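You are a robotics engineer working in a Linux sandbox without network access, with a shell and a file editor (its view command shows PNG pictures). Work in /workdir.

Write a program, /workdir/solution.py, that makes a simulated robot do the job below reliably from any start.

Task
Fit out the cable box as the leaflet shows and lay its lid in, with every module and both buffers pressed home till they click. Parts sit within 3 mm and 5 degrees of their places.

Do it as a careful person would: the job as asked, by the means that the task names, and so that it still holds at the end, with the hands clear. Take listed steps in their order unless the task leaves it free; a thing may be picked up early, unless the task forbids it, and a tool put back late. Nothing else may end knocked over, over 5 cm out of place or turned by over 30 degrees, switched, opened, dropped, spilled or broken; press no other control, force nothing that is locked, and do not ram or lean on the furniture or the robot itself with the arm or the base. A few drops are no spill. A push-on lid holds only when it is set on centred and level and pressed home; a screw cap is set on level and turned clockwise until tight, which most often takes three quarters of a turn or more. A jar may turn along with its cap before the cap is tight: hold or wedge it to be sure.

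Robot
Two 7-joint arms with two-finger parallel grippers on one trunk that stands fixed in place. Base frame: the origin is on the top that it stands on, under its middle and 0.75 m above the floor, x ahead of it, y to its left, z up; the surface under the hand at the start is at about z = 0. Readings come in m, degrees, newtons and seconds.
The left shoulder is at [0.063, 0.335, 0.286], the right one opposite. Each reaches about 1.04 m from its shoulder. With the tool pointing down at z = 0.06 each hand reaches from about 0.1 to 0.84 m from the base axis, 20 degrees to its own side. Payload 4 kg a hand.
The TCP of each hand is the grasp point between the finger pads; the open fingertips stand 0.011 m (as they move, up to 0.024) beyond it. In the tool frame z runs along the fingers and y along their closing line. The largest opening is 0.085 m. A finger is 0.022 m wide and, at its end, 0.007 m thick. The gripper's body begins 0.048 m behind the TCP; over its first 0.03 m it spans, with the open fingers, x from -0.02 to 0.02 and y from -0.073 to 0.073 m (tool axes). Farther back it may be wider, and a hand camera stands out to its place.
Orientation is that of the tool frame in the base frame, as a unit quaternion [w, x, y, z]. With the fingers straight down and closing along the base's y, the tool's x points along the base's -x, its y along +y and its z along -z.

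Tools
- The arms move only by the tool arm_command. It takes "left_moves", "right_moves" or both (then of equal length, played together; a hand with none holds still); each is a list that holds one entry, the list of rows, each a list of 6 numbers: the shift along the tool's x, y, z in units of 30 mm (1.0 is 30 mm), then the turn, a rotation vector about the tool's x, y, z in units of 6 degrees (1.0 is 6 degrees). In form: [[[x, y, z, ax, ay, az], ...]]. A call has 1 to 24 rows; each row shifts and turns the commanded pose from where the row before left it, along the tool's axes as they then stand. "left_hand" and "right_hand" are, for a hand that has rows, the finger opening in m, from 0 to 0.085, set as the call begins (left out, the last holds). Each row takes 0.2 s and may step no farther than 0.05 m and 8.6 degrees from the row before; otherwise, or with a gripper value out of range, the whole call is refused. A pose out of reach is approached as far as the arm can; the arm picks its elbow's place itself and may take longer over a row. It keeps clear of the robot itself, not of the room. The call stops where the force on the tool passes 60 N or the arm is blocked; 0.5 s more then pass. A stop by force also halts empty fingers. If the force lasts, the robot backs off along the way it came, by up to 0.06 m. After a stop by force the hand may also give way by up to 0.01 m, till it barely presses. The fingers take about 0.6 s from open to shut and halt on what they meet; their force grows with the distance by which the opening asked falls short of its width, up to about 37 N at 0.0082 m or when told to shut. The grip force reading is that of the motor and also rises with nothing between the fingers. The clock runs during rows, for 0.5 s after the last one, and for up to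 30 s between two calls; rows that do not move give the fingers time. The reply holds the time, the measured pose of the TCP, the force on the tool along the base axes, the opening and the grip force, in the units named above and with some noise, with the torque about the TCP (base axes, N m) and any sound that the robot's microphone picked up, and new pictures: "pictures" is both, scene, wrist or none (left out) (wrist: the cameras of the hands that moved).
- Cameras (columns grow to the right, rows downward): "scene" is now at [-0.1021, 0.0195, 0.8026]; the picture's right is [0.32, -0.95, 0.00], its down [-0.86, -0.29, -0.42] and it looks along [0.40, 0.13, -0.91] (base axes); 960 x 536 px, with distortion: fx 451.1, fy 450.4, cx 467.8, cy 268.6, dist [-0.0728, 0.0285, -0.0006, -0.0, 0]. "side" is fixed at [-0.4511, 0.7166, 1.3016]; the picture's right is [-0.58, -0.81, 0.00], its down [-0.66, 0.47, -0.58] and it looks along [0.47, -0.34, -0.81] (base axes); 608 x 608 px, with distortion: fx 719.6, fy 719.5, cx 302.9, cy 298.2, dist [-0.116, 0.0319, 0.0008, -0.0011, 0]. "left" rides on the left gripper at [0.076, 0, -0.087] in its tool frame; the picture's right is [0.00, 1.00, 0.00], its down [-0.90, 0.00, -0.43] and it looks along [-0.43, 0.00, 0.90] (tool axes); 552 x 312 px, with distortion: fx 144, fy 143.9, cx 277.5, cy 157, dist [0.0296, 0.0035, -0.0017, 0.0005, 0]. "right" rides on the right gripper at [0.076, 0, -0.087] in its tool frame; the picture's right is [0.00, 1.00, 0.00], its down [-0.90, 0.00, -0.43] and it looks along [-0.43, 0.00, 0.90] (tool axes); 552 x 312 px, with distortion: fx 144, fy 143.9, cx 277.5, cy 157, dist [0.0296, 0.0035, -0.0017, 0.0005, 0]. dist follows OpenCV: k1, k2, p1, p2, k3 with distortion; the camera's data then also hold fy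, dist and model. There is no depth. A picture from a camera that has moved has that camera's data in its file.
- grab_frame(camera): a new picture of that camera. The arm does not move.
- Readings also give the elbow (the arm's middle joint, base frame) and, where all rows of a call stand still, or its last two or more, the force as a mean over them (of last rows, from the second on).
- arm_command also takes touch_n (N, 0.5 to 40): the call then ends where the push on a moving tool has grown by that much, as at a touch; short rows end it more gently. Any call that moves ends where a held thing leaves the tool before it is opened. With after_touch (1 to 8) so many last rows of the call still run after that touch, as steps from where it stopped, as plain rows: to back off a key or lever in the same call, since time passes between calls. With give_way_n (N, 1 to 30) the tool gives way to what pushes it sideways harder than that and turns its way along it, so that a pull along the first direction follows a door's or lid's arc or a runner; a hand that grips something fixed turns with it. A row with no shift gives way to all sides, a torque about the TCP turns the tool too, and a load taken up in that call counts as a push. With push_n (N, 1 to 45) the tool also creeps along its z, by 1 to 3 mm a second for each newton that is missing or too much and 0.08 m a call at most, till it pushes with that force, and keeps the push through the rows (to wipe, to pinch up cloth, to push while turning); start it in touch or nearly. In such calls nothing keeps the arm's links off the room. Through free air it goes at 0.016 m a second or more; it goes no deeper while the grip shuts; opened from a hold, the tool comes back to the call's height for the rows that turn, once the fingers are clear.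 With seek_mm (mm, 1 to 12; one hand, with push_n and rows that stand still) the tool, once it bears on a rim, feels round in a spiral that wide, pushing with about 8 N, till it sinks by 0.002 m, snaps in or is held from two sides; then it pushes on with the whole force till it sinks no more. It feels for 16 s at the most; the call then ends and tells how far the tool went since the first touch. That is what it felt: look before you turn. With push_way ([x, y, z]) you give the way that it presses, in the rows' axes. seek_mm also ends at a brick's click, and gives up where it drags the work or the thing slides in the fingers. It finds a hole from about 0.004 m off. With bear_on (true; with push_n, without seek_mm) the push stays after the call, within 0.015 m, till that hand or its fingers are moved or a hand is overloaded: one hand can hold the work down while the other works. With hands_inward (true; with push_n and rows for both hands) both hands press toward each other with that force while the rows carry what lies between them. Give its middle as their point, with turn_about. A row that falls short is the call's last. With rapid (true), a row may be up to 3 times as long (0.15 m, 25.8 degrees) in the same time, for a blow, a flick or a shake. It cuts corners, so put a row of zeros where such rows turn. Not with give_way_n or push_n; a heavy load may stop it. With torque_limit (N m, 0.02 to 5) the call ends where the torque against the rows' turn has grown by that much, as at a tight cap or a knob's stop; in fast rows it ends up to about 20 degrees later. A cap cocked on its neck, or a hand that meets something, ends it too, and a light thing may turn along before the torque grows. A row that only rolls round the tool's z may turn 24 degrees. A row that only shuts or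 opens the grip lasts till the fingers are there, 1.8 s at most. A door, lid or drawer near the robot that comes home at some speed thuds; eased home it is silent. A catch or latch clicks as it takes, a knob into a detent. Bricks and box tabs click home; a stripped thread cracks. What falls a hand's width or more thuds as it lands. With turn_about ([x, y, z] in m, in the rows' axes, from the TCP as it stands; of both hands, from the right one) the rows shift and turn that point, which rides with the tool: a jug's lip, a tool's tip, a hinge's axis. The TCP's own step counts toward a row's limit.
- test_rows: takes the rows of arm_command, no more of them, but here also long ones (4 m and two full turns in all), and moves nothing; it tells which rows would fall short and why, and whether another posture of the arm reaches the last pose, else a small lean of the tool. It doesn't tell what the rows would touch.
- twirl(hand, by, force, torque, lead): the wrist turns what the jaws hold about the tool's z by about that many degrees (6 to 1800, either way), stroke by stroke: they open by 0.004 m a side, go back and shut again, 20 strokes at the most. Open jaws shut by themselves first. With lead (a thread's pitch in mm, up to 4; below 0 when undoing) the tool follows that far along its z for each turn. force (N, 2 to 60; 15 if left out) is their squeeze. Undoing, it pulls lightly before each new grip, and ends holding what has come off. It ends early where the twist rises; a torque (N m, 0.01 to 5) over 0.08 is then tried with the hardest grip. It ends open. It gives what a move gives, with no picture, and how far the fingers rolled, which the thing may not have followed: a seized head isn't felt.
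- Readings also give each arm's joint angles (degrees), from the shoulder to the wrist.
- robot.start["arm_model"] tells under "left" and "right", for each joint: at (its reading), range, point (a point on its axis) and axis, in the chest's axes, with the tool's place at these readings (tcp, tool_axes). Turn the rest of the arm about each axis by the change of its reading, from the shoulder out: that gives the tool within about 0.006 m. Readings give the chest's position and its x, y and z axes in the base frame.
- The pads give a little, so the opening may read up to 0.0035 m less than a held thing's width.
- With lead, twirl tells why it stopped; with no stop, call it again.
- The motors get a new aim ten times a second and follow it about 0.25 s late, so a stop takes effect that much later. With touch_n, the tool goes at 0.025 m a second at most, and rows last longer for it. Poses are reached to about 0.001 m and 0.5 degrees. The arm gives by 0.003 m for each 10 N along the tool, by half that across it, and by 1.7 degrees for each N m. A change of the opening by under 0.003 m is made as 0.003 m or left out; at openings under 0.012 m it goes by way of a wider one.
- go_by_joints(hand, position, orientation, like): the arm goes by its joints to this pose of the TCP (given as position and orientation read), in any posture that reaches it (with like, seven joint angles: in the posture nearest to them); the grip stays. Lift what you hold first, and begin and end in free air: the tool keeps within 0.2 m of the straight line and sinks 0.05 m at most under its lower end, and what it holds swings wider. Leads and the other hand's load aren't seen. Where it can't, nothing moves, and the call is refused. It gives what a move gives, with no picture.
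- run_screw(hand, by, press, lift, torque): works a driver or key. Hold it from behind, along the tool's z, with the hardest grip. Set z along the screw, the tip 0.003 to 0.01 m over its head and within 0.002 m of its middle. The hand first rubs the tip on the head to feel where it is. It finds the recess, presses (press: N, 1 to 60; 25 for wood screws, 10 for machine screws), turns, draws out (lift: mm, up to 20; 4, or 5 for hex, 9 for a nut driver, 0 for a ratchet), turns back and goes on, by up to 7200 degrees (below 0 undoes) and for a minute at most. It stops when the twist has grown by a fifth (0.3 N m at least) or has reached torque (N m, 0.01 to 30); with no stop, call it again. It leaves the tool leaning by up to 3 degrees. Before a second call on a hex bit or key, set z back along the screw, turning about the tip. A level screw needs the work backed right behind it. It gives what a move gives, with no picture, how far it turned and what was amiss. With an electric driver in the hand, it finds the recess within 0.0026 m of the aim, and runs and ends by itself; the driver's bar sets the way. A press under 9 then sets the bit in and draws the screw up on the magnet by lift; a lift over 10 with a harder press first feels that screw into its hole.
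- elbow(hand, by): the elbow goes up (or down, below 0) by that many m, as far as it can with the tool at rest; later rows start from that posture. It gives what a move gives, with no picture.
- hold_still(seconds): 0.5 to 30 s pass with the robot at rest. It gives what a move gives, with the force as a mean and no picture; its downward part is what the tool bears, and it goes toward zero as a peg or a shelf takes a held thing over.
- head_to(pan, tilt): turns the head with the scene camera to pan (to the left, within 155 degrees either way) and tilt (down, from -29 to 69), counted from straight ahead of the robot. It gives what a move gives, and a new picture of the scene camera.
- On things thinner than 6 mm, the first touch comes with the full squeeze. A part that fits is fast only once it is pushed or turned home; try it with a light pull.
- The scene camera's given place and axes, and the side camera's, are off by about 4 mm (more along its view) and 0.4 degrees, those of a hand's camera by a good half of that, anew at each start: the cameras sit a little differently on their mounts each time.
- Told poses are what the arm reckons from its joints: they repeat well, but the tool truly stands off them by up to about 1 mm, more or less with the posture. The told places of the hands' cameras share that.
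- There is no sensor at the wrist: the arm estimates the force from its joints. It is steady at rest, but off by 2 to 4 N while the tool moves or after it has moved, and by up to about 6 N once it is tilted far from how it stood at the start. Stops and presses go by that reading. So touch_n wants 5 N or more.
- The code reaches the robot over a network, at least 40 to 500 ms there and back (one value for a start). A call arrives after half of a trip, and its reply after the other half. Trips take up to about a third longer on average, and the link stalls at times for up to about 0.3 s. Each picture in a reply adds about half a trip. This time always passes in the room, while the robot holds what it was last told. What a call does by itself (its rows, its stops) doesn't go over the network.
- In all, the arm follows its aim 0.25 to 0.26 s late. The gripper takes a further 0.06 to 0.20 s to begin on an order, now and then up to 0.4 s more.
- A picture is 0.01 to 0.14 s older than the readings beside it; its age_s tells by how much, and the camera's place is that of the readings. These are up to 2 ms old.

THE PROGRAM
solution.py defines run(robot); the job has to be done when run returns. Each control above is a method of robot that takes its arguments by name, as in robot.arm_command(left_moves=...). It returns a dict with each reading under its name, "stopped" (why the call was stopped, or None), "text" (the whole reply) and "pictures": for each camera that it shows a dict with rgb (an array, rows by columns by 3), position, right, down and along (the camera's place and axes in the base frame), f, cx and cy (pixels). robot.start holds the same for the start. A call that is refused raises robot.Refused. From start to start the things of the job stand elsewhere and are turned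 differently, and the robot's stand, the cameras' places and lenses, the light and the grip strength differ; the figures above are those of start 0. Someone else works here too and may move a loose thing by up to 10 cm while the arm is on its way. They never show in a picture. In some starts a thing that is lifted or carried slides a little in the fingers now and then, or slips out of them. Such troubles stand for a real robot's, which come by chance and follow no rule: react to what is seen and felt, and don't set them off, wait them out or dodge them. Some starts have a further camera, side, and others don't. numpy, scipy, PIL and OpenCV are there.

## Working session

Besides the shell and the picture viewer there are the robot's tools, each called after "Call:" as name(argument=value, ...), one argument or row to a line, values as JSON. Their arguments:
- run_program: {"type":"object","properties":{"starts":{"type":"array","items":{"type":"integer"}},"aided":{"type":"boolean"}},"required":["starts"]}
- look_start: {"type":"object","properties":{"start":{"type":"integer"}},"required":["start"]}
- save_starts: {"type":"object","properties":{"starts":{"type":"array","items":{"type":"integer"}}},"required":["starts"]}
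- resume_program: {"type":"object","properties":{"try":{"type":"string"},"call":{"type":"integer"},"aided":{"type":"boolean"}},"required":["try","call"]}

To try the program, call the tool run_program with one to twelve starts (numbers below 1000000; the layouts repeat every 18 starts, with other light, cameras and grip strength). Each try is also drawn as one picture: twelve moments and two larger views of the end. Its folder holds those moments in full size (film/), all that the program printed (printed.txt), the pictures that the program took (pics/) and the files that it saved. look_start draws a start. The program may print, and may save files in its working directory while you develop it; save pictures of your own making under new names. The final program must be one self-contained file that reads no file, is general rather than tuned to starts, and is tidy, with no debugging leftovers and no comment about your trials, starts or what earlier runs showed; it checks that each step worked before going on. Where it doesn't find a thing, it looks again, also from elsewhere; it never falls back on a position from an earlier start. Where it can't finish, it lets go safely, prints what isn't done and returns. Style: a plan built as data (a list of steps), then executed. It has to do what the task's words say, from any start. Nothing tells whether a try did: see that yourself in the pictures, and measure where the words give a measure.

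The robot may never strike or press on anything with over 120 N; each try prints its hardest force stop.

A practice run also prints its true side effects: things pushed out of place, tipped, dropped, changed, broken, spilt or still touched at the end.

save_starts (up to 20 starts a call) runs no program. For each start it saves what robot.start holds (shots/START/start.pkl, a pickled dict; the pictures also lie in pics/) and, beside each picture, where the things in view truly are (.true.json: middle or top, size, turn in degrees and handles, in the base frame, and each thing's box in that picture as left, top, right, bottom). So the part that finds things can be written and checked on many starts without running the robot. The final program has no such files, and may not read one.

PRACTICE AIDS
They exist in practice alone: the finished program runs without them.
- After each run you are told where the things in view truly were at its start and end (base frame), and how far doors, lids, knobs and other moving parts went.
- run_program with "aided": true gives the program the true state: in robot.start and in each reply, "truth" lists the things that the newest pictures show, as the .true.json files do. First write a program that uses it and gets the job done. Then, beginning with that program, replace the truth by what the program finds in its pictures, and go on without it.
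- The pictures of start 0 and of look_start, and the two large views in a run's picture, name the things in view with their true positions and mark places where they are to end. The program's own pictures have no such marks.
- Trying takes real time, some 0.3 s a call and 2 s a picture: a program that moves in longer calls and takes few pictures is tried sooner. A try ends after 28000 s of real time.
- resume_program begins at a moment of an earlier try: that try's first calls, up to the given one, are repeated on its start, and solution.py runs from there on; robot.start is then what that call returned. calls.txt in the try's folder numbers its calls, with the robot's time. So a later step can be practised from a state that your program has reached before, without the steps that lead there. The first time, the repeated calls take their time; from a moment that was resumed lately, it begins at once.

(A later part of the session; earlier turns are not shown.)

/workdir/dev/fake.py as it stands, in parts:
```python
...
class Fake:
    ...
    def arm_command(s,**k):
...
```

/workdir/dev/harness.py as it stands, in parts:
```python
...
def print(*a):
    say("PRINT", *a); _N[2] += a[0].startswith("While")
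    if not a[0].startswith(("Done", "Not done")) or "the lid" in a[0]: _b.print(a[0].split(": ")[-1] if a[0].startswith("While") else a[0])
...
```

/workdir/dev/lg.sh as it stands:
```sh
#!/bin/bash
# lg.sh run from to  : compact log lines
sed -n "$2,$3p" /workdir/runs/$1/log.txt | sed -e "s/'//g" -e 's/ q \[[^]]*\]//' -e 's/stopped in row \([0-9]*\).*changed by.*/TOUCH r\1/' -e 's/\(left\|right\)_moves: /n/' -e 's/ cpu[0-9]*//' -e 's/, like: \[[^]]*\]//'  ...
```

```bash
cd /workdir; for r in 88 89 97; do grep -n "STEP\|force on the tool\|passed" runs/037_start$r/log.txt | grep -B1 -v STEP | sed -e "s/ q \[[^]]*\]//" -e "s/'//g" | cut -c1-230; done; grep -n "STEP" runs/037_start89/log.txt | tail -4
```

```text
102:   c59 t226 cpu86 arm {right_moves: 24, touch_n: 6} (147.1 60.0 23.6 | yaw -105.0 tilt 0.1) F [-0.7, 1.8, 3.6] w0.0  stopped in row 19 (right hand): the force on the tool changed by as much as was asked; the commanded pose now
103:   c60 t228 cpu86 arm {right_moves: 10, touch_n: 6} (147.1 60.2 23.6 | yaw -105.0 tilt 0.1) F [-0.7, 1.9, 3.8] w0.0  stopped in row 3 (right hand): the force on the tool changed by as much as was asked; the commanded pose now 
108:STEP click the switch into bay 1 call 62
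152:   c92 t295 cpu100 arm {left_moves: 16, touch_n: 6} (318.7 138.5 61.2 | yaw -188.8 tilt 0.3) F [-0.2, 1.2, 2.6] w44.7  stopped in row 8 (left hand): the force on the tool changed by as much as was asked; the commanded pose now
153:   c93 t296 cpu100 arm {left_moves: 12, touch_n: 6} (318.8 138.4 61.4 | yaw -188.8 tilt 0.3) F [-0.8, 1.5, 3.7] w44.7  stopped in row 3 (left hand): the force on the tool changed by as much as was asked; the commanded pose now
154:   c94 t300 cpu100 arm {left_moves: 23, touch_n: 25} (319.0 138.3 54.8 | yaw -188.8 tilt 0.2) F [0.4, 0.7, 4.2] w44.7  stopped in row 16 (left hand): the force on the tool changed by as much as was asked; the commanded pose no
155:   c95 t304 cpu100 arm {left_moves: 23, touch_n: 40} (319.4 138.3 45.2 | yaw -188.8 tilt 0.1) F [-0.1, 0.2, 3.4] w44.7  stopped in row 14 (left hand): the force on the tool changed by as much as was asked; the commanded pose n
177:   c108 t326 cpu101 arm {left_moves: 17, touch_n: 6} (318.3 137.5 67.4 | yaw -189.7 tilt 1.6) F [0.0, 0.7, 1.1] w21.5  stopped in row 9 (left hand): the force on the tool changed by as much as was asked; the commanded pose now
178:   c109 t328 cpu101 arm {left_moves: 12, touch_n: 6} (318.1 137.3 67.4 | yaw -189.7 tilt 1.6) F [-0.3, 0.8, 0.1] w21.5  stopped in row 3 (left hand): the force on the tool changed by as much as was asked; the commanded pose no
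179:   c110 t330 cpu101 arm {left_moves: 23, touch_n: 25} (317.6 136.7 65.3 | yaw -189.7 tilt 1.6) F [0.3, 0.9, 1.1] w21.5 [heard: snap] stopped in row 11 (left hand): the force on the tool changed by as much as was asked; the com
184:STEP click a socket into bay 2 call 112
221:   c135 t371 cpu103 arm {left_moves: 16, touch_n: 6} (311.2 82.7 64.2 | yaw 81.2 tilt 0.1) F [0.0, 0.4, 0.8] w44.7  stopped in row 6 (left hand): the force on the tool changed by as much as was asked; the commanded pose now li
222:   c136 t372 cpu103 arm {left_moves: 14, touch_n: 6} (311.2 82.7 64.1 | yaw 81.2 tilt 0.1) F [0.3, 0.6, 1.5] w44.7  stopped in row 4 (left hand): the force on the tool changed by as much as was asked; the commanded pose now li
224:   c138 t391 cpu103 arm {left_moves: 11, touch_n: 6} (311.0 84.3 60.9 | yaw 79.9 tilt 0.5) F [-0.8, 1.0, 5.4] w45.2  stopped in row 4 (left hand): the force on the tool changed by as much as was asked; the commanded pose now l
225:   c139 t392 cpu103 arm {left_moves: 12, touch_n: 6} (311.0 84.4 60.9 | yaw 79.9 tilt 0.5) F [-0.9, 0.5, 3.3] w45.2  stopped in row 4 (left hand): the force on the tool changed by as much as was asked; the commanded pose now l
226:   c140 t396 cpu103 arm {left_moves: 23, touch_n: 25} (310.9 84.5 54.8 | yaw 80.0 tilt 0.5) F [-0.7, 1.5, 3.2] w45.2  stopped in row 15 (left hand): the force on the tool changed by as much as was asked; the commanded pose now
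227:   c141 t399 cpu103 arm {left_moves: 23, touch_n: 40} (310.4 83.5 46.7 | yaw 80.4 tilt 0.4) F [-1.5, 1.2, 5.9] w45.2  stopped in row 14 (left hand): the force on the tool changed by as much as was asked; the commanded pose now
249:   c154 t426 cpu105 arm {left_moves: 17, touch_n: 6} (310.3 83.5 70.3 | yaw -189.3 tilt 2.3) F [0.0, -0.6, 1.7] w0.0  stopped in row 9 (left hand): the force on the tool changed by as much as was asked; the commanded pose now 
250:   c155 t427 cpu105 arm {left_moves: 12, touch_n: 6} (310.5 83.4 70.2 | yaw -189.3 tilt 2.3) F [0.4, -1.2, 1.7] w0.0  stopped in row 4 (left hand): the force on the tool changed by as much as was asked; the commanded pose now 
251:   c156 t430 cpu105 arm {left_moves: 23, touch_n: 25} (310.0 82.7 69.4 | yaw -189.3 tilt 2.3) F [0.1, -0.8, 2.6] w0.0  stopped in row 10 (left hand): the force on the tool changed by as much as was asked; the commanded pose no
252:   c157 t432 cpu105 arm {left_moves: 23, touch_n: 40} (310.6 82.4 68.6 | yaw -189.3 tilt 2.3) F [0.4, -0.5, 2.9] w0.0  stopped in row 10 (left hand): the force on the tool changed by as much as was asked; the commanded pose no
253:   c158 t435 cpu105 arm {left_moves: 23} (311.6 81.7 64.6 | yaw -189.4 tilt 1.9) F [-1.2, 0.0, 4.1] w0.0 [heard: snap] stopped in row 11 (left hand): the force on the tool passed its limit at 74 N (the readings are from after 
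258:STEP click a socket into bay 3 call 160
297:   c185 t480 cpu107 arm {left_moves: 17, touch_n: 6} (301.4 20.5 62.4 | yaw 81.6 tilt 30.2) F [0.6, -0.7, 1.3] w44.7  stopped in row 9 (left hand): the force on the tool changed by as much as was asked; the commanded pose now 
298:   c186 t481 cpu107 arm {left_moves: 12, touch_n: 6} (301.4 20.5 62.3 | yaw 81.6 tilt 30.2) F [1.0, -0.6, 1.6] w44.7  stopped in row 4 (left hand): the force on the tool changed by as much as was asked; the commanded pose now 
299:   c187 t485 cpu107 arm {left_moves: 23, touch_n: 25} (301.3 20.5 56.2 | yaw 81.7 tilt 30.3) F [0.0, -0.6, 1.6] w44.7  stopped in row 16 (left hand): the force on the tool changed by as much as was asked; the commanded pose no
300:   c188 t488 cpu107 arm {left_moves: 23, touch_n: 40} (301.4 20.0 47.7 | yaw 81.7 tilt 30.6) F [0.4, -1.3, 1.2] w44.7 [heard: snap] stopped in row 15 (left hand): the force on the tool changed by as much as was asked; the comm
310:STEP click the charger into bay 4 call 192
352:   c220 t543 cpu108 arm {right_moves: 17, touch_n: 6} (295.4 -20.2 62.6 | yaw -98.5 tilt 15.0) F [0.0, -0.8, 0.9] w45.2  stopped in row 6 (right hand): the force on the tool changed by as much as was asked; the commanded pose 
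353:   c221 t545 cpu108 arm {right_moves: 14, touch_n: 6} (295.5 -20.4 60.8 | yaw -98.5 tilt 15.1) F [0.8, -0.6, 3.1] w45.2  stopped in row 5 (right hand): the force on the tool changed by as much as was asked; the commanded pose 
354:   c222 t546 cpu108 arm {right_moves: 12, touch_n: 6} (295.5 -20.4 60.5 | yaw -98.5 tilt 15.1) F [0.2, -0.6, 3.8] w45.2  stopped in row 5 (right hand): the force on the tool changed by as much as was asked; the commanded pose 
355:   c223 t550 cpu108 arm {right_moves: 23, touch_n: 25} (295.3 -20.5 54.5 | yaw -98.7 tilt 14.8) F [-0.5, -0.3, 4.9] w44.7  stopped in row 15 (right hand): the force on the tool changed by as much as was asked; the commanded po
356:   c224 t553 cpu108 arm {right_moves: 23, touch_n: 40} (295.6 -20.1 47.7 | yaw -98.7 tilt 15.1) F [0.8, -1.3, 3.8] w44.7 [heard: snap] stopped in row 14 (right hand): the force on the tool changed by as much as was asked; the 
366:STEP click the data module into bay 5 call 228
406:   c254 t600 cpu109 arm {left_moves: 16, touch_n: 6} (286.7 -78.5 60.8 | yaw 81.4 tilt 0.1) F [0.2, -0.2, 3.1] w44.7  stopped in row 8 (left hand): the force on the tool changed by as much as was asked; the commanded pose now 
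407:   c255 t602 cpu109 arm {left_moves: 12, touch_n: 6} (286.7 -78.5 60.8 | yaw 81.2 tilt 0.1) F [-0.2, 0.2, 3.8] w44.7  stopped in row 4 (left hand): the force on the tool changed by as much as was asked; the commanded pose now 
408:   c256 t606 cpu110 arm {left_moves: 23, touch_n: 25} (286.7 -78.6 54.2 | yaw 81.4 tilt 0.1) F [-0.5, 0.3, 2.9] w44.7  stopped in row 17 (left hand): the force on the tool changed by as much as was asked; the commanded pose no
409:   c257 t610 cpu110 arm {left_moves: 23, touch_n: 40} (286.3 -79.6 44.9 | yaw 81.4 tilt 0.0) F [-1.0, -0.7, 0.6] w44.7 [heard: snap] stopped in row 16 (left hand): the force on the tool changed by as much as was asked; the com
419:STEP slide a grommet into the left notch call 261
456:   c284 t656 cpu111 arm {left_moves: 24, touch_n: 6} (318.2 187.9 66.8 | yaw -188.4 tilt 15.0) F [0.5, -0.7, 2.8] w11.5  stopped in row 24 (left hand): the force on the tool changed by as much as was asked; the commanded pose 
457:   c285 t657 cpu111 arm {left_moves: 4, touch_n: 6} (318.2 187.8 66.8 | yaw -188.4 tilt 15.0) F [0.2, -0.5, 2.5] w11.5  stopped in row 3 (left hand): the force on the tool changed by as much as was asked; the commanded pose no
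476:STEP slide a grommet into the right notch call 293
514:   c317 t710 cpu113 arm {left_moves: 24, touch_n: 6} (271.2 -125.8 90.2 | yaw -188.4 tilt 15.1) F [-1.2, 0.1, 2.0] w11.5  stopped in row 9 (left hand): the force on the tool changed by as much as was asked; the commanded pose 
515:   c318 t712 cpu113 arm {left_moves: 21, touch_n: 6} (271.1 -125.8 90.2 | yaw -188.4 tilt 15.1) F [-1.1, 0.0, 2.2] w11.5  stopped in row 4 (left hand): the force on the tool changed by as much as was asked; the commanded pose 
517:   c320 t717 cpu113 arm {left_moves: 5, touch_n: 6} (271.0 -125.9 66.4 | yaw -188.6 tilt 15.1) F [1.1, 1.9, 3.2] w11.5  stopped in row 4 (left hand): the force on the tool changed by as much as was asked; the commanded pose no
518:   c321 t718 cpu113 arm {left_moves: 5, touch_n: 6} (271.0 -125.8 66.4 | yaw -188.6 tilt 15.1) F [1.1, 1.7, 3.2] w11.5  stopped in row 4 (left hand): the force on the tool changed by as much as was asked; the commanded pose no
537:STEP set the frame on the box call 329
581:   c355 t774 cpu115 arm {left_moves: 16, touch_n: 6} (351.6 23.7 71.1 | yaw 81.4 tilt 0.9) F [-0.7, -0.3, -2.5] w17.5  stopped in row 14 (left hand): the force on the tool changed by as much as was asked; the commanded pose no
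582:   c356 t776 cpu115 arm {left_moves: 5, touch_n: 6} (351.6 23.8 71.1 | yaw 81.4 tilt 1.1) F [-0.2, 0.8, -2.8] w17.5  stopped in row 3 (left hand): the force on the tool changed by as much as was asked; the commanded pose now l
601:STEP click a buffer into the left hole call 364
623:   c380 t826 cpu122 arm {right_moves: 13, touch_n: 6} (230.5 306.9 21.1 | yaw -131.6 tilt 60.1) F [0.9, 1.1, 1.3] w32.8  stopped in row 10 (right hand): the force on the tool changed by as much as was asked; the commanded pose
624:   c381 t828 cpu122 arm {right_moves: 9, touch_n: 6} (230.4 306.8 21.0 | yaw -131.7 tilt 60.4) F [1.2, 1.3, 1.4] w32.8  stopped in row 4 (right hand): the force on the tool changed by as much as was asked; the commanded pose n
648:   c396 t852 cpu123 arm {right_moves: 8, touch_n: 6} (295.6 152.6 79.3 | yaw -218.5 tilt 29.9) F [-2.1, -1.5, 3.0] w12.5  stopped in row 7 (right hand): the force on the tool changed by as much as was asked; the commanded pose
649:   c397 t854 cpu123 arm {right_moves: 5, touch_n: 6} (296.1 153.4 79.5 | yaw -218.4 tilt 30.0) F [-2.5, -1.2, 2.2] w12.5  stopped in row 4 (right hand): the force on the tool changed by as much as was asked; the commanded pose
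650:   c398 t855 cpu123 arm {right_moves: 5, touch_n: 6} (296.1 153.3 79.5 | yaw -218.4 tilt 30.0) F [-2.3, -1.6, 2.3] w12.5  stopped in row 4 (right hand): the force on the tool changed by as much as was asked; the commanded pose
654:   c402 t861 cpu123 arm {right_moves: 9, touch_n: 6} (289.9 154.2 73.0 | yaw -218.4 tilt 30.5) F [-3.2, -1.7, -0.4] w12.5 [heard: snap] stopped in row 9 (right hand): the force on the tool changed by as much as was asked; the 
655:   c403 t862 cpu123 arm {right_moves: 4, touch_n: 6} (289.7 154.3 73.2 | yaw -218.7 tilt 30.0) F [-3.5, -1.2, 0.3] w12.5  stopped in row 4 (right hand): the force on the tool changed by as much as was asked; the commanded pose
656:   c404 t865 cpu123 arm {right_moves: 23, touch_n: 25} (289.9 154.1 73.1 | yaw -218.3 tilt 30.2) F [-4.4, -2.2, 2.3] w12.5  stopped in row 12 (right hand): the force on the tool changed by as much as was asked; the commanded p
666:STEP click a buffer into the right hole call 408
688:   c424 t917 cpu132 arm {left_moves: 14, touch_n: 6} (272.4 391.4 20.6 | yaw 69.5 tilt 59.8) F [1.0, 0.1, 2.3] w32.0  stopped in row 9 (left hand): the force on the tool changed by as much as was asked; the commanded pose now 
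689:   c425 t919 cpu132 arm {left_moves: 8, touch_n: 6} (272.5 391.5 20.6 | yaw 69.5 tilt 59.8) F [1.1, -0.3, 2.2] w32.0  stopped in row 4 (left hand): the force on the tool changed by as much as was asked; the commanded pose now 
712:   c440 t944 cpu133 arm {left_moves: 8, touch_n: 6} (258.4 -88.1 78.9 | yaw -158.0 tilt 29.8) F [1.7, -0.5, 0.7] w12.5  stopped in row 7 (left hand): the force on the tool changed by as much as was asked; the commanded pose no
713:   c441 t945 cpu133 arm {left_moves: 5, touch_n: 6} (258.1 -87.3 78.5 | yaw -158.1 tilt 30.3) F [0.9, -0.8, 1.5] w12.5  stopped in row 4 (left hand): the force on the tool changed by as much as was asked; the commanded pose no
714:   c442 t946 cpu133 arm {left_moves: 4, touch_n: 6} (258.3 -87.6 78.5 | yaw -158.1 tilt 30.2) F [0.7, -1.2, 1.4] w12.5  stopped in row 3 (left hand): the force on the tool changed by as much as was asked; the commanded pose no
718:   c446 t951 cpu133 arm {left_moves: 10, touch_n: 6} (252.8 -87.7 77.1 | yaw -158.4 tilt 30.3) F [0.7, -0.6, 2.0] w12.5  stopped in row 6 (left hand): the force on the tool changed by as much as was asked; the commanded pose n
719:   c447 t952 cpu133 arm {left_moves: 7, touch_n: 6} (252.9 -87.7 77.1 | yaw -158.5 tilt 30.2) F [0.4, -0.2, 2.3] w12.5  stopped in row 3 (left hand): the force on the tool changed by as much as was asked; the commanded pose no
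721:   c449 t957 cpu133 arm {left_moves: 4, touch_n: 6} (252.6 -86.4 72.7 | yaw -158.8 tilt 31.0) F [0.8, -0.4, 2.3] w12.5  stopped in row 4 (left hand): the force on the tool changed by as much as was asked; the commanded pose no
722:   c450 t958 cpu133 arm {left_moves: 4, touch_n: 6} (252.7 -86.3 72.7 | yaw -158.8 tilt 31.0) F [0.8, -0.4, 2.4] w12.5  stopped in row 4 (left hand): the force on the tool changed by as much as was asked; the commanded pose no
723:   c451 t961 cpu133 arm {left_moves: 23, touch_n: 25} (252.9 -86.0 72.5 | yaw -159.0 tilt 31.6) F [1.7, 0.9, 2.5] w12.5  stopped in row 11 (left hand): the force on the tool changed by as much as was asked; the commanded pose 
733:STEP lay the lid into the frame call 455
780:   c484 t1012 cpu134 arm {right_moves: 9, touch_n: 6} (302.5 29.6 93.6 | yaw -98.8 tilt 0.6) F [0.8, 0.5, -0.1] w6.7  stopped in row 8 (right hand): the force on the tool changed by as much as was asked; the commanded pose now
781:   c485 t1013 cpu134 arm {right_moves: 4, touch_n: 6} (302.7 30.0 93.6 | yaw -98.8 tilt 1.1) F [0.1, 0.4, 0.7] w6.7  stopped in row 4 (right hand): the force on the tool changed by as much as was asked; the commanded pose now 
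803:   c498 t1033 cpu135 arm {right_moves: 17, touch_n: 6} (361.6 20.5 88.3 | yaw -98.8 tilt 0.2) F [0.4, -0.4, 4.4] w0.0  stopped in row 9 (right hand): the force on the tool changed by as much as was asked; the commanded pose no
804:   c499 t1034 cpu135 arm {right_moves: 11, touch_n: 6} (361.7 20.6 88.3 | yaw -98.8 tilt 0.2) F [0.5, -0.7, 4.0] w0.0  stopped in row 3 (right hand): the force on the tool changed by as much as was asked; the commanded pose no
< truncated lines 75-206 >
...4:STEP click the charger into bay 4 call 192
347:   c220 t534 cpu104 arm {right_moves: 17, touch_n: 6} (284.2 -173.4 59.4 | yaw -227.2 tilt 0.1) F [-1.7, -0.8, 2.9] w44.8  stopped in row 7 (right hand): the force on the tool changed by as much as was asked; the commanded pos
348:   c221 t535 cpu104 arm {right_moves: 12, touch_n: 6} (284.2 -173.4 59.3 | yaw -227.2 tilt 0.2) F [0.3, 0.3, 3.8] w44.8  stopped in row 4 (right hand): the force on the tool changed by as much as was asked; the commanded pose 
349:   c222 t539 cpu104 arm {right_moves: 23, touch_n: 25} (284.0 -173.4 53.2 | yaw -227.6 tilt 0.3) F [0.6, -0.4, 4.9] w44.8  stopped in row 15 (right hand): the force on the tool changed by as much as was asked; the commanded po
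350:   c223 t542 cpu104 arm {right_moves: 23, touch_n: 40} (284.1 -173.8 45.5 | yaw -227.5 tilt 0.3) F [-1.0, -0.6, 7.8] w44.8  stopped in row 13 (right hand): the force on the tool changed by as much as was asked; the commanded p
375:   c239 t578 cpu107 arm {left_moves: 17, touch_n: 6} (283.2 -174.3 69.0 | yaw -227.6 tilt 0.7) F [-0.2, -0.1, -0.1] w0.0  stopped in row 10 (left hand): the force on the tool changed by as much as was asked; the commanded pose
376:   c240 t580 cpu107 arm {left_moves: 12, touch_n: 6} (283.2 -174.3 69.0 | yaw -227.6 tilt 0.7) F [-0.2, 0.2, 0.6] w0.0  stopped in row 4 (left hand): the force on the tool changed by as much as was asked; the commanded pose no
377:   c241 t583 cpu107 arm {left_moves: 23, touch_n: 25} (283.1 -175.0 68.2 | yaw -227.5 tilt 0.7) F [-0.9, 0.5, 0.4] w0.0  stopped in row 14 (left hand): the force on the tool changed by as much as was asked; the commanded pose 
378:   c242 t586 cpu107 arm {left_moves: 23, touch_n: 40} (282.5 -174.1 68.3 | yaw -227.6 tilt 0.7) F [-1.6, 2.2, 3.7] w0.0  stopped in row 13 (left hand): the force on the tool changed by as much as was asked; the commanded pose 
379:   c243 t589 cpu107 arm {left_moves: 23} (284.3 -174.7 63.2 | yaw -227.5 tilt 0.8) F [-1.7, 0.4, 1.6] w0.0 [heard: snap] stopped in row 11 (left hand): the force on the tool passed its limit at 64 N (the readings are from afte
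384:STEP click the data module into bay 5 call 245
422:   c269 t636 cpu109 arm {left_moves: 17, touch_n: 6} (324.5 -216.4 61.6 | yaw -227.2 tilt 14.9) F [0.5, 1.4, 0.1] w44.8  stopped in row 6 (left hand): the force on the tool changed by as much as was asked; the commanded pose n
423:   c270 t637 cpu109 arm {left_moves: 14, touch_n: 6} (324.5 -216.2 61.5 | yaw -227.2 tilt 14.9) F [0.5, 1.4, -0.2] w44.8  stopped in row 4 (left hand): the force on the tool changed by as much as was asked; the commanded pose 
425:   c272 t656 cpu109 arm {left_moves: 11, touch_n: 6} (325.7 -216.1 58.9 | yaw -226.6 tilt 14.8) F [-0.7, -1.0, 1.0] w44.8  stopped in row 4 (left hand): the force on the tool changed by as much as was asked; the commanded pose
426:   c273 t657 cpu109 arm {left_moves: 12, touch_n: 6} (325.6 -216.0 59.1 | yaw -226.5 tilt 14.7) F [-0.7, -2.2, -0.6] w44.8  stopped in row 5 (left hand): the force on the tool changed by as much as was asked; the commanded pos
427:   c274 t662 cpu109 arm {left_moves: 23, touch_n: 25} (325.5 -216.1 52.8 | yaw -226.4 tilt 14.6) F [-1.1, -2.2, 0.4] w44.8  stopped in row 18 (left hand): the force on the tool changed by as much as was asked; the commanded po
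428:   c275 t666 cpu109 arm {left_moves: 23, touch_n: 40} (326.6 -217.2 46.4 | yaw -226.2 tilt 14.7) F [-0.2, 0.0, 2.5] w44.8  stopped in row 18 (left hand): the force on the tool changed by as much as was asked; the commanded pos
454:   c292 t698 cpu111 arm {left_moves: 17, touch_n: 6} (322.7 -213.4 68.3 | yaw -226.5 tilt 0.3) F [0.7, 1.2, 0.8] w0.0  stopped in row 8 (left hand): the force on the tool changed by as much as was asked; the commanded pose now
455:   c293 t700 cpu111 arm {left_moves: 13, touch_n: 6} (322.7 -213.5 68.3 | yaw -226.5 tilt 0.3) F [1.4, 0.7, -0.1] w0.0  stopped in row 4 (left hand): the force on the tool changed by as much as was asked; the commanded pose no
456:   c294 t703 cpu111 arm {left_moves: 23, touch_n: 25} (322.5 -213.9 68.1 | yaw -226.5 tilt 0.3) F [0.5, 1.4, 0.7] w0.0  stopped in row 14 (left hand): the force on the tool changed by as much as was asked; the commanded pose n
457:   c295 t707 cpu111 arm {left_moves: 23, touch_n: 40} (322.1 -213.9 68.2 | yaw -226.7 tilt 0.1) F [-0.2, 1.2, 1.5] w0.0  stopped in row 15 (left hand): the force on the tool changed by as much as was asked; the commanded pose 
458:   c296 t710 cpu111 arm {left_moves: 23} (323.8 -215.1 62.9 | yaw -226.7 tilt 0.1) F [0.2, 2.4, 1.8] w0.0 [heard: snap] stopped in row 15 (left hand): the force on the tool passed its limit at 70 N (the readings are from after
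463:STEP slide a grommet into the left notch call 298
511:   c332 t778 cpu114 arm {right_moves: 24, touch_n: 6} (132.1 -26.9 65.6 | yaw -137.0 tilt 0.5) F [-0.3, -0.2, 2.8] w11.6  stopped in row 23 (right hand): the force on the tool changed by as much as was asked; the commanded pos
512:   c333 t779 cpu114 arm {right_moves: 5, touch_n: 6} (132.1 -26.8 65.6 | yaw -137.0 tilt 0.5) F [-0.3, -0.3, 2.7] w11.6  stopped in row 4 (right hand): the force on the tool changed by as much as was asked; the commanded pose 
532:STEP slide a grommet into the right notch call 341
572:   c367 t848 cpu121 arm {right_moves: 24, touch_n: 6} (354.1 -252.4 63.5 | yaw -137.2 tilt 29.9) F [2.4, -0.3, 2.7] w11.6  stopped in row 24 (right hand): the force on the tool changed by as much as was asked; the commanded po
573:   c368 t850 cpu121 arm {right_moves: 5, touch_n: 6} (354.1 -252.4 63.5 | yaw -137.2 tilt 29.9) F [2.1, -0.5, 2.9] w11.6  stopped in row 3 (right hand): the force on the tool changed by as much as was asked; the commanded pose
592:STEP set the frame on the box call 376
636:   c402 t906 cpu124 arm {right_moves: 16, touch_n: 6} (284.3 -100.9 72.6 | yaw -46.8 tilt 0.8) F [0.6, -1.6, -0.5] w17.5  stopped in row 13 (right hand): the force on the tool changed by as much as was asked; the commanded pos
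637:   c403 t908 cpu124 arm {right_moves: 7, touch_n: 6} (284.1 -101.0 69.7 | yaw -47.0 tilt 0.6) F [1.5, -0.5, -1.9] w17.5  stopped in row 5 (right hand): the force on the tool changed by as much as was asked; the commanded pose 
638:   c404 t909 cpu124 arm {right_moves: 5, touch_n: 6} (284.5 -100.6 69.2 | yaw -46.7 tilt 0.7) F [0.7, 0.4, 0.5] w17.5  stopped in row 4 (right hand): the force on the tool changed by as much as was asked; the commanded pose no
657:STEP click a buffer into the left hole call 412
697:   c439 t1037 cpu180 arm {right_moves: 14, touch_n: 6} (90.8 20.8 23.1 | yaw 64.1 tilt 29.9) F [1.0, 1.1, 2.7] w40.5  stopped in row 9 (right hand): the force on the tool changed by as much as was asked; the commanded pose now
698:   c440 t1038 cpu180 arm {right_moves: 9, touch_n: 6} (90.6 20.9 23.1 | yaw 64.1 tilt 29.9) F [0.7, 1.4, 2.1] w40.5  stopped in row 4 (right hand): the force on the tool changed by as much as was asked; the commanded pose now 
711:   c453 t1070 cpu182 arm {right_moves: 9, touch_n: 6} (-181.5 -6.1 24.1 | yaw -60.8 tilt 8.5) F [0.4, -0.9, 1.4] w18.1  stopped in row 9 (right hand): the force on the tool changed by as much as was asked; the commanded pose n
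712:   c454 t1071 cpu182 arm {right_moves: 4, touch_n: 6} (-181.5 -6.1 24.1 | yaw -60.8 tilt 8.5) F [0.2, -0.7, 0.6] w18.1  stopped in row 4 (right hand): the force on the tool changed by as much as was asked; the commanded pose n
733:   c469 t1111 cpu188 arm {right_moves: 14, touch_n: 6} (-192.0 -25.6 19.4 | yaw -138.7 tilt 60.1) F [-0.6, 0.2, 4.1] w32.7  stopped in row 9 (right hand): the force on the tool changed by as much as was asked; the commanded po
734:   c470 t1113 cpu188 arm {right_moves: 9, touch_n: 6} (-192.0 -25.7 19.4 | yaw -138.7 tilt 60.1) F [0.9, 0.5, 4.4] w32.7  stopped in row 4 (right hand): the force on the tool changed by as much as was asked; the commanded pose
758:   c486 t1141 cpu190 arm {right_moves: 8, touch_n: 6} (144.1 -63.9 77.3 | yaw -167.7 tilt 30.1) F [1.6, -0.5, 2.0] w12.7  stopped in row 5 (right hand): the force on the tool changed by as much as was asked; the commanded pose
759:   c487 t1142 cpu190 arm {right_moves: 5, touch_n: 6} (143.9 -63.9 77.3 | yaw -167.4 tilt 30.0) F [0.7, -1.2, 0.6] w12.7  stopped in row 3 (right hand): the force on the tool changed by as much as was asked; the commanded pose
763:   c491 t1146 cpu190 arm {right_moves: 10, touch_n: 6} (139.9 -68.2 74.4 | yaw -167.3 tilt 30.0) F [2.5, 0.3, 0.2] w12.7  stopped in row 6 (right hand): the force on the tool changed by as much as was asked; the commanded pose
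764:   c492 t1148 cpu190 arm {right_moves: 6, touch_n: 6} (140.2 -68.0 72.8 | yaw -167.9 tilt 30.1) F [3.1, -1.2, 1.2] w12.4  stopped in row 4 (right hand): the force on the tool changed by as much as was asked; the commanded pose
765:   c493 t1149 cpu190 arm {right_moves: 5, touch_n: 6} (140.1 -68.0 72.8 | yaw -167.4 tilt 30.1) F [1.5, -2.1, 1.4] w12.4  stopped in row 3 (right hand): the force on the tool changed by as much as was asked; the commanded pose
766:   c494 t1152 cpu190 arm {right_moves: 23, touch_n: 25} (140.6 -67.5 70.9 | yaw -167.4 tilt 30.1) F [1.4, -2.0, 1.6] w12.4 [heard: snap] stopped in row 11 (right hand): the force on the tool changed by as much as was asked; th
776:STEP click a buffer into the right hole call 498
801:   c517 t1222 cpu204 arm {left_moves: 14, touch_n: 6} (139.8 -193.6 21.9 | yaw -108.3 tilt 0.2) F [0.0, 1.3, 1.7] w20.0  stopped in row 9 (left hand): the force on the tool changed by as much as was asked; the commanded pose n
802:   c518 t1223 cpu204 arm {left_moves: 9, touch_n: 6} (139.9 -193.6 21.9 | yaw -108.3 tilt 0.2) F [-0.1, 1.0, 1.3] w20.0  stopped in row 4 (left hand): the force on the tool changed by as much as was asked; the commanded pose n
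812:   c528 t1243 cpu204 arm {left_moves: 8, touch_n: 6} (295.5 40.4 24.0 | yaw -224.9 tilt 0.3) F [-0.7, 0.9, -0.4] w12.4  stopped in row 7 (left hand): the force on the tool changed by as much as was asked; the commanded pose no
813:   c529 t1244 cpu204 arm {left_moves: 4, touch_n: 6} (295.4 40.4 24.0 | yaw -224.9 tilt 0.3) F [-0.4, 0.8, -0.4] w12.4  stopped in row 3 (left hand): the force on the tool changed by as much as was asked; the commanded pose no
837:   c547 t1286 cpu210 arm {right_moves: 13, touch_n: 6} (308.2 27.4 19.1 | yaw -42.9 tilt 59.7) F [2.8, -3.3, 1.9] w32.4  stopped in row 7 (right hand): the force on the tool changed by as much as was asked; the commanded pose 
838:   c548 t1287 cpu210 arm {right_moves: 8, touch_n: 6} (308.4 27.2 19.0 | yaw -43.0 tilt 59.9) F [2.5, -3.1, 2.1] w32.4  stopped in row 4 (right hand): the force on the tool changed by as much as was asked; the commanded pose n
860:   c562 t1311 cpu211 arm {right_moves: 8, touch_n: 6} (312.0 -243.4 77.1 | yaw -106.3 tilt 29.9) F [0.9, 0.4, 1.0] w12.4  stopped in row 5 (right hand): the force on the tool changed by as much as was asked; the commanded pose
861:   c563 t1312 cpu211 arm {right_moves: 5, touch_n: 6} (312.4 -243.7 77.2 | yaw -106.3 tilt 29.9) F [0.9, 0.5, 1.5] w12.4  stopped in row 4 (right hand): the force on the tool changed by as much as was asked; the commanded pose
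865:   c567 t1316 cpu211 arm {right_moves: 9, touch_n: 6} (308.8 -247.4 77.2 | yaw -106.3 tilt 29.7) F [0.9, 0.2, 1.6] w12.4  stopped in row 4 (right hand): the force on the tool changed by as much as was asked; the commanded pose
866:   c568 t1317 cpu211 arm {right_moves: 8, touch_n: 6} (308.7 -247.2 77.2 | yaw -106.5 tilt 29.8) F [1.0, 0.5, 0.8] w12.4  stopped in row 3 (right hand): the force on the tool changed by as much as was asked; the commanded pose
868:   c570 t1323 cpu211 arm {right_moves: 4, touch_n: 6} (307.7 -246.3 70.5 | yaw -107.1 tilt 31.6) F [1.7, 1.1, 1.4] w12.4  stopped in row 3 (right hand): the force on the tool changed by as much as was asked; the commanded pose
869:   c571 t1324 cpu211 arm {right_moves: 4, touch_n: 6} (307.6 -246.2 70.5 | yaw -107.2 tilt 31.6) F [1.0, 1.3, 0.5] w12.4  stopped in row 4 (right hand): the force on the tool changed by as much as was asked; the commanded pose
870:   c572 t1327 cpu211 arm {right_moves: 23, touch_n: 25} (307.7 -246.3 70.1 | yaw -107.4 tilt 32.0) F [1.7, 0.5, 0.6] w12.4  stopped in row 9 (right hand): the force on the tool changed by as much as was asked; the commanded po
880:STEP lay the lid into the frame call 576
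927:   c605 t1372 cpu213 arm {left_moves: 8, touch_n: 6} (248.2 -134.6 91.5 | yaw -226.8 tilt 0.8) F [1.7, 0.1, -2.4] w6.7  stopped in row 8 (left hand): the force on the tool changed by as much as was asked; the commanded pose no
928:   c606 t1373 cpu213 arm {left_moves: 5, touch_n: 6} (247.6 -134.1 91.8 | yaw -226.8 tilt 0.8) F [1.0, 0.2, -4.2] w6.7  stopped in row 4 (left hand): the force on the tool changed by as much as was asked; the commanded pose no
929:   c607 t1374 cpu213 arm {left_moves: 5, touch_n: 6} (248.5 -134.4 91.9 | yaw -226.8 tilt 1.2) F [0.5, 0.6, -3.9] w6.7  stopped in row 3 (left hand): the force on the tool changed by as much as was asked; the commanded pose no
930:   c608 t1376 cpu213 arm {left_moves: 5, touch_n: 6} (247.8 -134.2 92.1 | yaw -226.8 tilt 1.2) F [0.3, 0.9, -3.6] w6.7  stopped in row 4 (left hand): the force on the tool changed by as much as was asked; the commanded pose no
952:   c621 t1394 cpu213 arm {left_moves: 17, touch_n: 6} (292.4 -94.3 86.5 | yaw -227.5 tilt 0.1) F [-1.7, -0.2, -1.2] w0.0  stopped in row 9 (left hand): the force on the tool changed by as much as was asked; the commanded pose 
953:   c622 t1396 cpu213 arm {left_moves: 12, touch_n: 6} (292.3 -94.4 86.5 | yaw -227.5 tilt 0.1) F [-1.6, -0.3, -0.6] w0.0  stopped in row 4 (left hand): the force on the tool changed by as much as was asked; the commanded pose 
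954:   c623 t1398 cpu213 arm {left_moves: 24, touch_n: 12} (292.3 -94.3 86.5 | yaw -227.5 tilt 0.1) F [-1.2, 0.2, -0.6] w0.0  stopped in row 11 (left hand): the force on the tool changed by as much as was asked; the commanded pose
962:   c630 t1410 cpu213 arm {left_moves: 17, touch_n: 6} (248.3 -136.4 100.7 | yaw -226.4 tilt 0.1) F [-0.5, 0.6, -1.6] w0.0  stopped in row 9 (left hand): the force on the tool changed by as much as was asked; the commanded pose
963:   c631 t1411 cpu213 arm {left_moves: 11, touch_n: 6} (248.4 -136.4 100.6 | yaw -226.4 tilt 0.1) F [-0.8, 1.3, -0.5] w0.0  stopped in row 4 (left hand): the force on the tool changed by as much as was asked; the commanded pose
964:   c632 t1414 cpu213 arm {left_moves: 24, touch_n: 12} (248.4 -136.6 100.6 | yaw -226.4 tilt 0.1) F [-1.2, 1.6, -0.7] w0.0  stopped in row 13 (left hand): the force on the tool changed by as much as was asked; the commanded po
637:STEP set the frame on the box call 411
702:STEP click a buffer into the left hole call 447
850:STEP click a buffer into the right hole call 558
1074:STEP lay the lid into the frame call 731
```

```bash
cd /workdir && grep -ho "passed its limit at [0-9]*" runs/0[23]*/log.txt | awk '{print $5}' | sort -n | tr '\n' ' '; echo; for n in $(grep -n "passed its limit" runs/037_start89/log.txt | cut -d: -f1); do dev/lg.sh 037_start89 $((n-5)) $((n+2)) 190; done
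```

```text
60 60 60 60 60 62 64 66 66 67 67 70 72 74 74 76 117 

c222 t659 arm {n14, touch_n: 6} (249.1 -155.9 74.1 -217.9 2.1) F [1.7, 1.3, -1.2] w0.0
c223 t661 arm {n17, touch_n: 6} (249.5 -156.2 66.1 -217.9 2.1) F [0.8, 0.3, 0.7] w0.0  TOUCH r9
c224 t663 arm {n12, touch_n: 6} (249.7 -156.4 66.0 -217.9 2.1) F [1.2, 0.7, 0.9] w0.0  TOUCH r4
c225 t666 arm {n23, touch_n: 25} (249.0 -156.5 64.9 -217.9 2.2) F [0.4, 1.1, 1.3] w0.0  TOUCH r15
c226 t669 arm {n23, touch_n: 40} (249.2 -156.5 64.8 -217.9 2.3) F [1.2, 2.4, 1.1] w0.0  TOUCH r13
c227 t673 arm {n23} (250.9 -164.4 59.9 -218.1 0.9) F [0.9, 2.1, 1.5] w0.0 [heard: snap] stopped in row 15 (left hand): the force on the tool passed its limit at 117 N (the readings are from 
c228 t674 arm {n4} (251.0 -164.3 79.5 -218.0 1.0) F [1.1, 0.3, -1.7] w0.0
c229 t676 arm {n6} (249.9 -155.0 140.4 -218.1 1.9) F [2.8, 0.8, -1.2] w0.0


c274 t766 arm {n14, touch_n: 6} (293.7 -189.5 74.2 -216.8 1.5) F [1.1, 2.4, -0.8] w0.0
c275 t768 arm {n17, touch_n: 6} (294.0 -189.5 65.9 -216.8 1.4) F [1.9, 1.1, -1.5] w0.0  TOUCH r10
c276 t770 arm {n12, touch_n: 6} (294.0 -189.7 65.9 -216.8 1.4) F [2.4, 1.8, -1.3] w0.0  TOUCH r4
c277 t773 arm {n23, touch_n: 25} (294.2 -190.1 65.0 -216.8 1.5) F [0.8, 2.2, 1.4] w0.0  TOUCH r15
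c278 t777 arm {n23, touch_n: 40} (293.7 -189.8 64.8 -216.8 1.5) F [1.1, 1.0, 2.1] w0.0  TOUCH r14
c279 t780 arm {n23} (296.4 -195.2 59.6 -216.8 0.7) F [1.2, 2.0, 1.0] w0.0 [heard: snap] stopped in row 15 (left hand): the force on the tool passed its limit at 74 N (the readings are from a
c280 t782 arm {n4} (296.6 -194.7 80.6 -216.8 0.6) F [0.7, 0.5, -1.2] w0.0
c281 t784 arm {n6} (293.9 -189.6 140.4 -217.4 1.6) F [1.6, 0.8, -1.9] w0.0
```

```bash
cd /workdir && grep -h "snap" runs/0[23]*/log.txt | python3 -c "
import sys,re,collections
c=collections.Counter()
for l in sys.stdin:
    t=re.search(r\"touch_n': (\d+)\",l); w=float(re.search(r' w(\d+\.\d)',l)[1])
    c[('shut' if w<1 else 'buf' if w<15 else 'span' if w<36 else 'held',t and t[1],'limit' in l)]+=1
for k in sorted(c,key=str): print(k,c[k])
"; grep -h "passed its limit" runs/0[23]*/log.txt | sed -e 's/.*tilt \([0-9.]*\)).* w\([0-9.]*\) \(.*\)stopped in row \([0-9]*\).*limit at \([0-9]*\).*/t\1 w\2 \3 r\4 \5;/' | tr '\n' ' '; grep -n "^227\|^ *227" runs/037_start89/calls.txt | cut -c1-300
```

```text
('buf', '25', False) 25
('buf', '40', False) 24
('buf', '6', False) 12
('buf', None, False) 11
('held', '25', False) 130
('held', '40', False) 71
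('held', '40', True) 2
('held', '6', False) 23
('held', None, False) 13
('held', None, True) 1
('shut', '40', False) 4
('shut', None, True) 10
('span', '25', False) 4
('span', '40', False) 3
('span', '40', True) 1
('span', None, False) 1
t0.8 w44.9 ['heard: snap']  r10 60; t0.3 w0.0 ['heard: snap']  r10 66; t1.2 w87.6 ['heard: snap']  r22 72; t2.0 w34.5 ['heard: snap']  r13 60; t30.3 w45.2 ['heard: snap']  r9 60; t0.4 w0.0   r1 60; t29.9 w0.0   r2 60; t24.0 w0.0 ['heard: snap']  r8 67; t15.3 w0.0   r10 67; t12.2 w0.0 ['heard: snap']  r9 66; t21.7 w0.0 ['heard: snap']  r20 62; t1.9 w0.0 ['heard: snap']  r11 74; t0.9 w0.0 ['heard: snap']  r15 117; t0.7 w0.0 ['heard: snap']  r15 74; t0.6 w0.0 ['heard: snap']  r13 76; t0.8 w0.0 ['heard: snap']  r11 64; t0.1 w0.0 ['heard: snap']  r15 70; 227:227 673.0 s arm_command
```

```bash
cd /workdir && cat > solution.py <<'E'
def run(robot):
    def go(mm, n=1):
        r = robot.arm_command(left_moves=[[[0, 0, mm / 30, 0, 0, 0]] * n])
        heard = [l for l in r["text"].split("\n") if l.startswith("heard")]
        print([round(x * 1e3, 1) for x in r["left_position"]], r["left_ft_force"], heard or "", (r["stopped"] or "")[25:80])
        return r, heard
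    go(2, 6)
    for i in range(14):
        r, heard = go(1.5)
        if heard or r["stopped"]: break
    go(-5, 8)
    raise SystemError
E
```

```text
(no output)
```

Call:
resume_program(
  try="037_start89",
  call=224,
)

```text
start 89: the program crashed; ended at 678 s after 16 calls; force stops 0; side effects: none; picture: runs/038_start89/film.png
truly, at the start (base frame, m): cable box middle [0.243, -0.163, 0.024], turned -38.0 degrees; cord grommet middle [0.19, -0.261, 0.01], turned 39.0 degrees; cord grommet middle [-0.12, -0.139, 0.01], turned -17.0 degrees; flap frame middle [0.202, 0.115, 0.006], turned -43.0 degrees; flap lid middle [0.532, -0.153, 0.004], turned -44.0 degrees; switch module middle [0.434, -0.534, 0.012], turned -27.0 degrees; socket module middle [0.517, -0.438, 0.012], turned 53.0 degrees; socket module middle [0.458, -0.237, 0.012], turned 144.0 degrees; charger module middle [0.427, -0.394, 0.012], turned -118.0 degrees; data module middle [0.618, -0.401, 0.012], turned -54.0 degrees; lid buffer middle [0.236, -0.309, 0.001], turned -178.0 degrees; lid buffer middle [0.097, -0.268, 0.001], turned -170.0 degrees; cable box leaflet middle [0.486, 0.122, 0.127], turned -40.0 degrees
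truly, at the end (base frame, m): cable box middle [0.243, -0.164, 0.024], turned -37.0 degrees; cord grommet middle [0.19, -0.261, 0.01], turned 39.0 degrees; cord grommet middle [-0.12, -0.139, 0.01], turned -17.0 degrees; flap frame middle [0.202, 0.115, 0.006], turned -43.0 degrees; flap lid middle [0.532, -0.153, 0.004], turned -44.0 degrees; switch module middle [0.163, -0.087, 0.02], turned 142.0 degrees; socket module middle [0.25, -0.155, 0.024], turned -37.0 degrees; socket module middle [0.206, -0.121, 0.02], turned 143.0 degrees; charger module middle [0.427, -0.394, 0.012], turned -118.0 degrees; data module middle [0.618, -0.401, 0.012], turned -54.0 degrees; lid buffer middle [0.236, -0.309, 0.001], turned -178.0 degrees; lid buffer middle [0.097, -0.268, 0.001], turned -170.0 degrees; buffer holder middle [0.081, 0.047, 0.001], turned -40.0 degrees; cable box leaflet middle [0.486, 0.122, 0.127], turned -40.0 degrees
[249.1, -157.0, 65.0] [-1.5, 2.1, 18.9]  
[249.1, -157.1, 64.9] [-2.8, 3.7, 21.6]  
[249.1, -157.2, 64.8] [-1.7, 4.6, 24.4]  
[249.0, -157.3, 64.7] [-2.0, 5.0, 26.2]  
[249.0, -157.5, 64.5] [-2.4, 6.0, 29.8]  
[248.9, -157.5, 64.3] [-2.9, 5.3, 31.2]  
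[248.9, -157.5, 64.3] [-3.0, 6.1, 33.1]  
[248.9, -157.6, 64.3] [-3.6, 7.0, 36.6]  
[248.9, -157.6, 64.3] [-4.0, 7.9, 38.7]  
[248.9, -157.6, 64.2] [-4.3, 9.1, 42.3]  
[248.9, -157.7, 64.2] [-4.6, 9.8, 44.1]  
[248.9, -157.7, 64.1] [-5.0, 11.1, 47.6]  
[248.9, -157.7, 64.1] [-5.2, 11.7, 49.5]  
[248.8, -157.7, 64.0] [-6.0, 13.2, 53.1]  
[248.9, -157.8, 63.9] [-6.4, 14.1, 55.2]  
[249.1, -156.2, 72.9] [1.2, 0.3, -1.2]  
Traceback (most recent call last):
  File "solution.py", line 12, in run
    raise SystemError
SystemError
```

```bash
cd /workdir && cat > solution.py <<'E'
import numpy as np
from scipy.spatial.transform import Rotation
def run(robot):
    r = robot.start; F0 = np.array(r["left_ft_force"])
    def go(v, n=1):
        R = Rotation.from_quat(np.roll(r["left_orientation"], -1)).as_matrix()
        q = robot.arm_command(left_moves=[[[*(R.T @ v / 30), 0, 0, 0]] * n])
        heard = [l for l in q["text"].split("\n") if l.startswith("heard")]
        print([round(x * 1e3, 1) for x in q["left_position"]], q["left_ft_force"], heard or "", (q["stopped"] or "")[25:80])
        return q, heard
    r, _ = go(np.array([0, 0, -2]), 6)
    for i in range(14):
        F = np.array(r["left_ft_force"]) - F0
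        r, heard = go(np.array([F[0] * 0.25, F[1] * 0.25, -1.7]))
        if heard or r["stopped"]: break
    go(np.array([0, 0, 5]), 8)
    raise SystemExit(1)
E
```

```text
(no output)
```

Call:
resume_program(
  try="037_start89",
  call=224,
)

```text
start 89: the program crashed; ended at 677 s after 15 calls; force stops 1, the hardest at 74 N; side effects: none; picture: runs/039_start89/film.png
truly, at the start (base frame, m): cable box middle [0.243, -0.163, 0.024], turned -38.0 degrees; cord grommet middle [0.19, -0.261, 0.01], turned 39.0 degrees; cord grommet middle [-0.12, -0.139, 0.01], turned -17.0 degrees; flap frame middle [0.202, 0.115, 0.006], turned -43.0 degrees; flap lid middle [0.532, -0.153, 0.004], turned -44.0 degrees; switch module middle [0.434, -0.534, 0.012], turned -27.0 degrees; socket module middle [0.517, -0.438, 0.012], turned 53.0 degrees; socket module middle [0.458, -0.237, 0.012], turned 144.0 degrees; charger module middle [0.427, -0.394, 0.012], turned -118.0 degrees; data module middle [0.618, -0.401, 0.012], turned -54.0 degrees; lid buffer middle [0.236, -0.309, 0.001], turned -178.0 degrees; lid buffer middle [0.097, -0.268, 0.001], turned -170.0 degrees; cable box leaflet middle [0.486, 0.122, 0.127], turned -40.0 degrees
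truly, at the end (base frame, m): cable box middle [0.243, -0.163, 0.024], turned -37.0 degrees; cord grommet middle [0.19, -0.261, 0.01], turned 39.0 degrees; cord grommet middle [-0.12, -0.139, 0.01], turned -17.0 degrees; flap frame middle [0.202, 0.115, 0.006], turned -43.0 degrees; flap lid middle [0.532, -0.153, 0.004], turned -44.0 degrees; switch module middle [0.162, -0.087, 0.02], turned 142.0 degrees; socket module middle [0.25, -0.154, 0.02], turned -37.0 degrees; socket module middle [0.206, -0.121, 0.02], turned 143.0 degrees; charger module middle [0.427, -0.394, 0.012], turned -118.0 degrees; data module middle [0.618, -0.401, 0.012], turned -54.0 degrees; lid buffer middle [0.236, -0.309, 0.001], turned -178.0 degrees; lid buffer middle [0.097, -0.268, 0.001], turned -170.0 degrees; buffer holder middle [0.081, 0.047, 0.001], turned -40.0 degrees; cable box leaflet middle [0.486, 0.122, 0.127], turned -40.0 degrees
[249.0, -157.3, 65.1] [-0.2, 4.5, 19.5]  
[248.9, -157.4, 65.0] [-1.0, 4.1, 22.7]  
[248.9, -157.4, 64.8] [-0.3, 2.4, 23.0]  
[248.8, -157.4, 64.7] [-1.0, 3.7, 26.9]  
[248.7, -157.3, 64.6] [0.4, 2.5, 27.6]  
[248.5, -157.5, 64.4] [0.1, 3.8, 31.2]  
[248.5, -157.4, 64.4] [0.5, 3.1, 34.0]  
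[248.4, -157.4, 64.4] [0.0, 3.4, 35.9]  
[248.3, -157.3, 64.3] [0.4, 2.7, 38.8]  
[248.3, -157.3, 64.2] [0.2, 3.6, 40.8]  
[248.2, -157.2, 64.1] [-0.7, 3.7, 43.9]  
[248.2, -157.1, 64.0] [0.1, 2.5, 46.2]  
[248.0, -156.8, 63.7] [1.1, 2.3, 47.4]  
[247.6, -156.7, 60.0] [1.1, 1.3, 0.0] ['heard: snap'] nd): the force on the tool passed its limit at 74 N (th
[247.5, -156.8, 99.7] [2.0, 0.2, -1.3]
```

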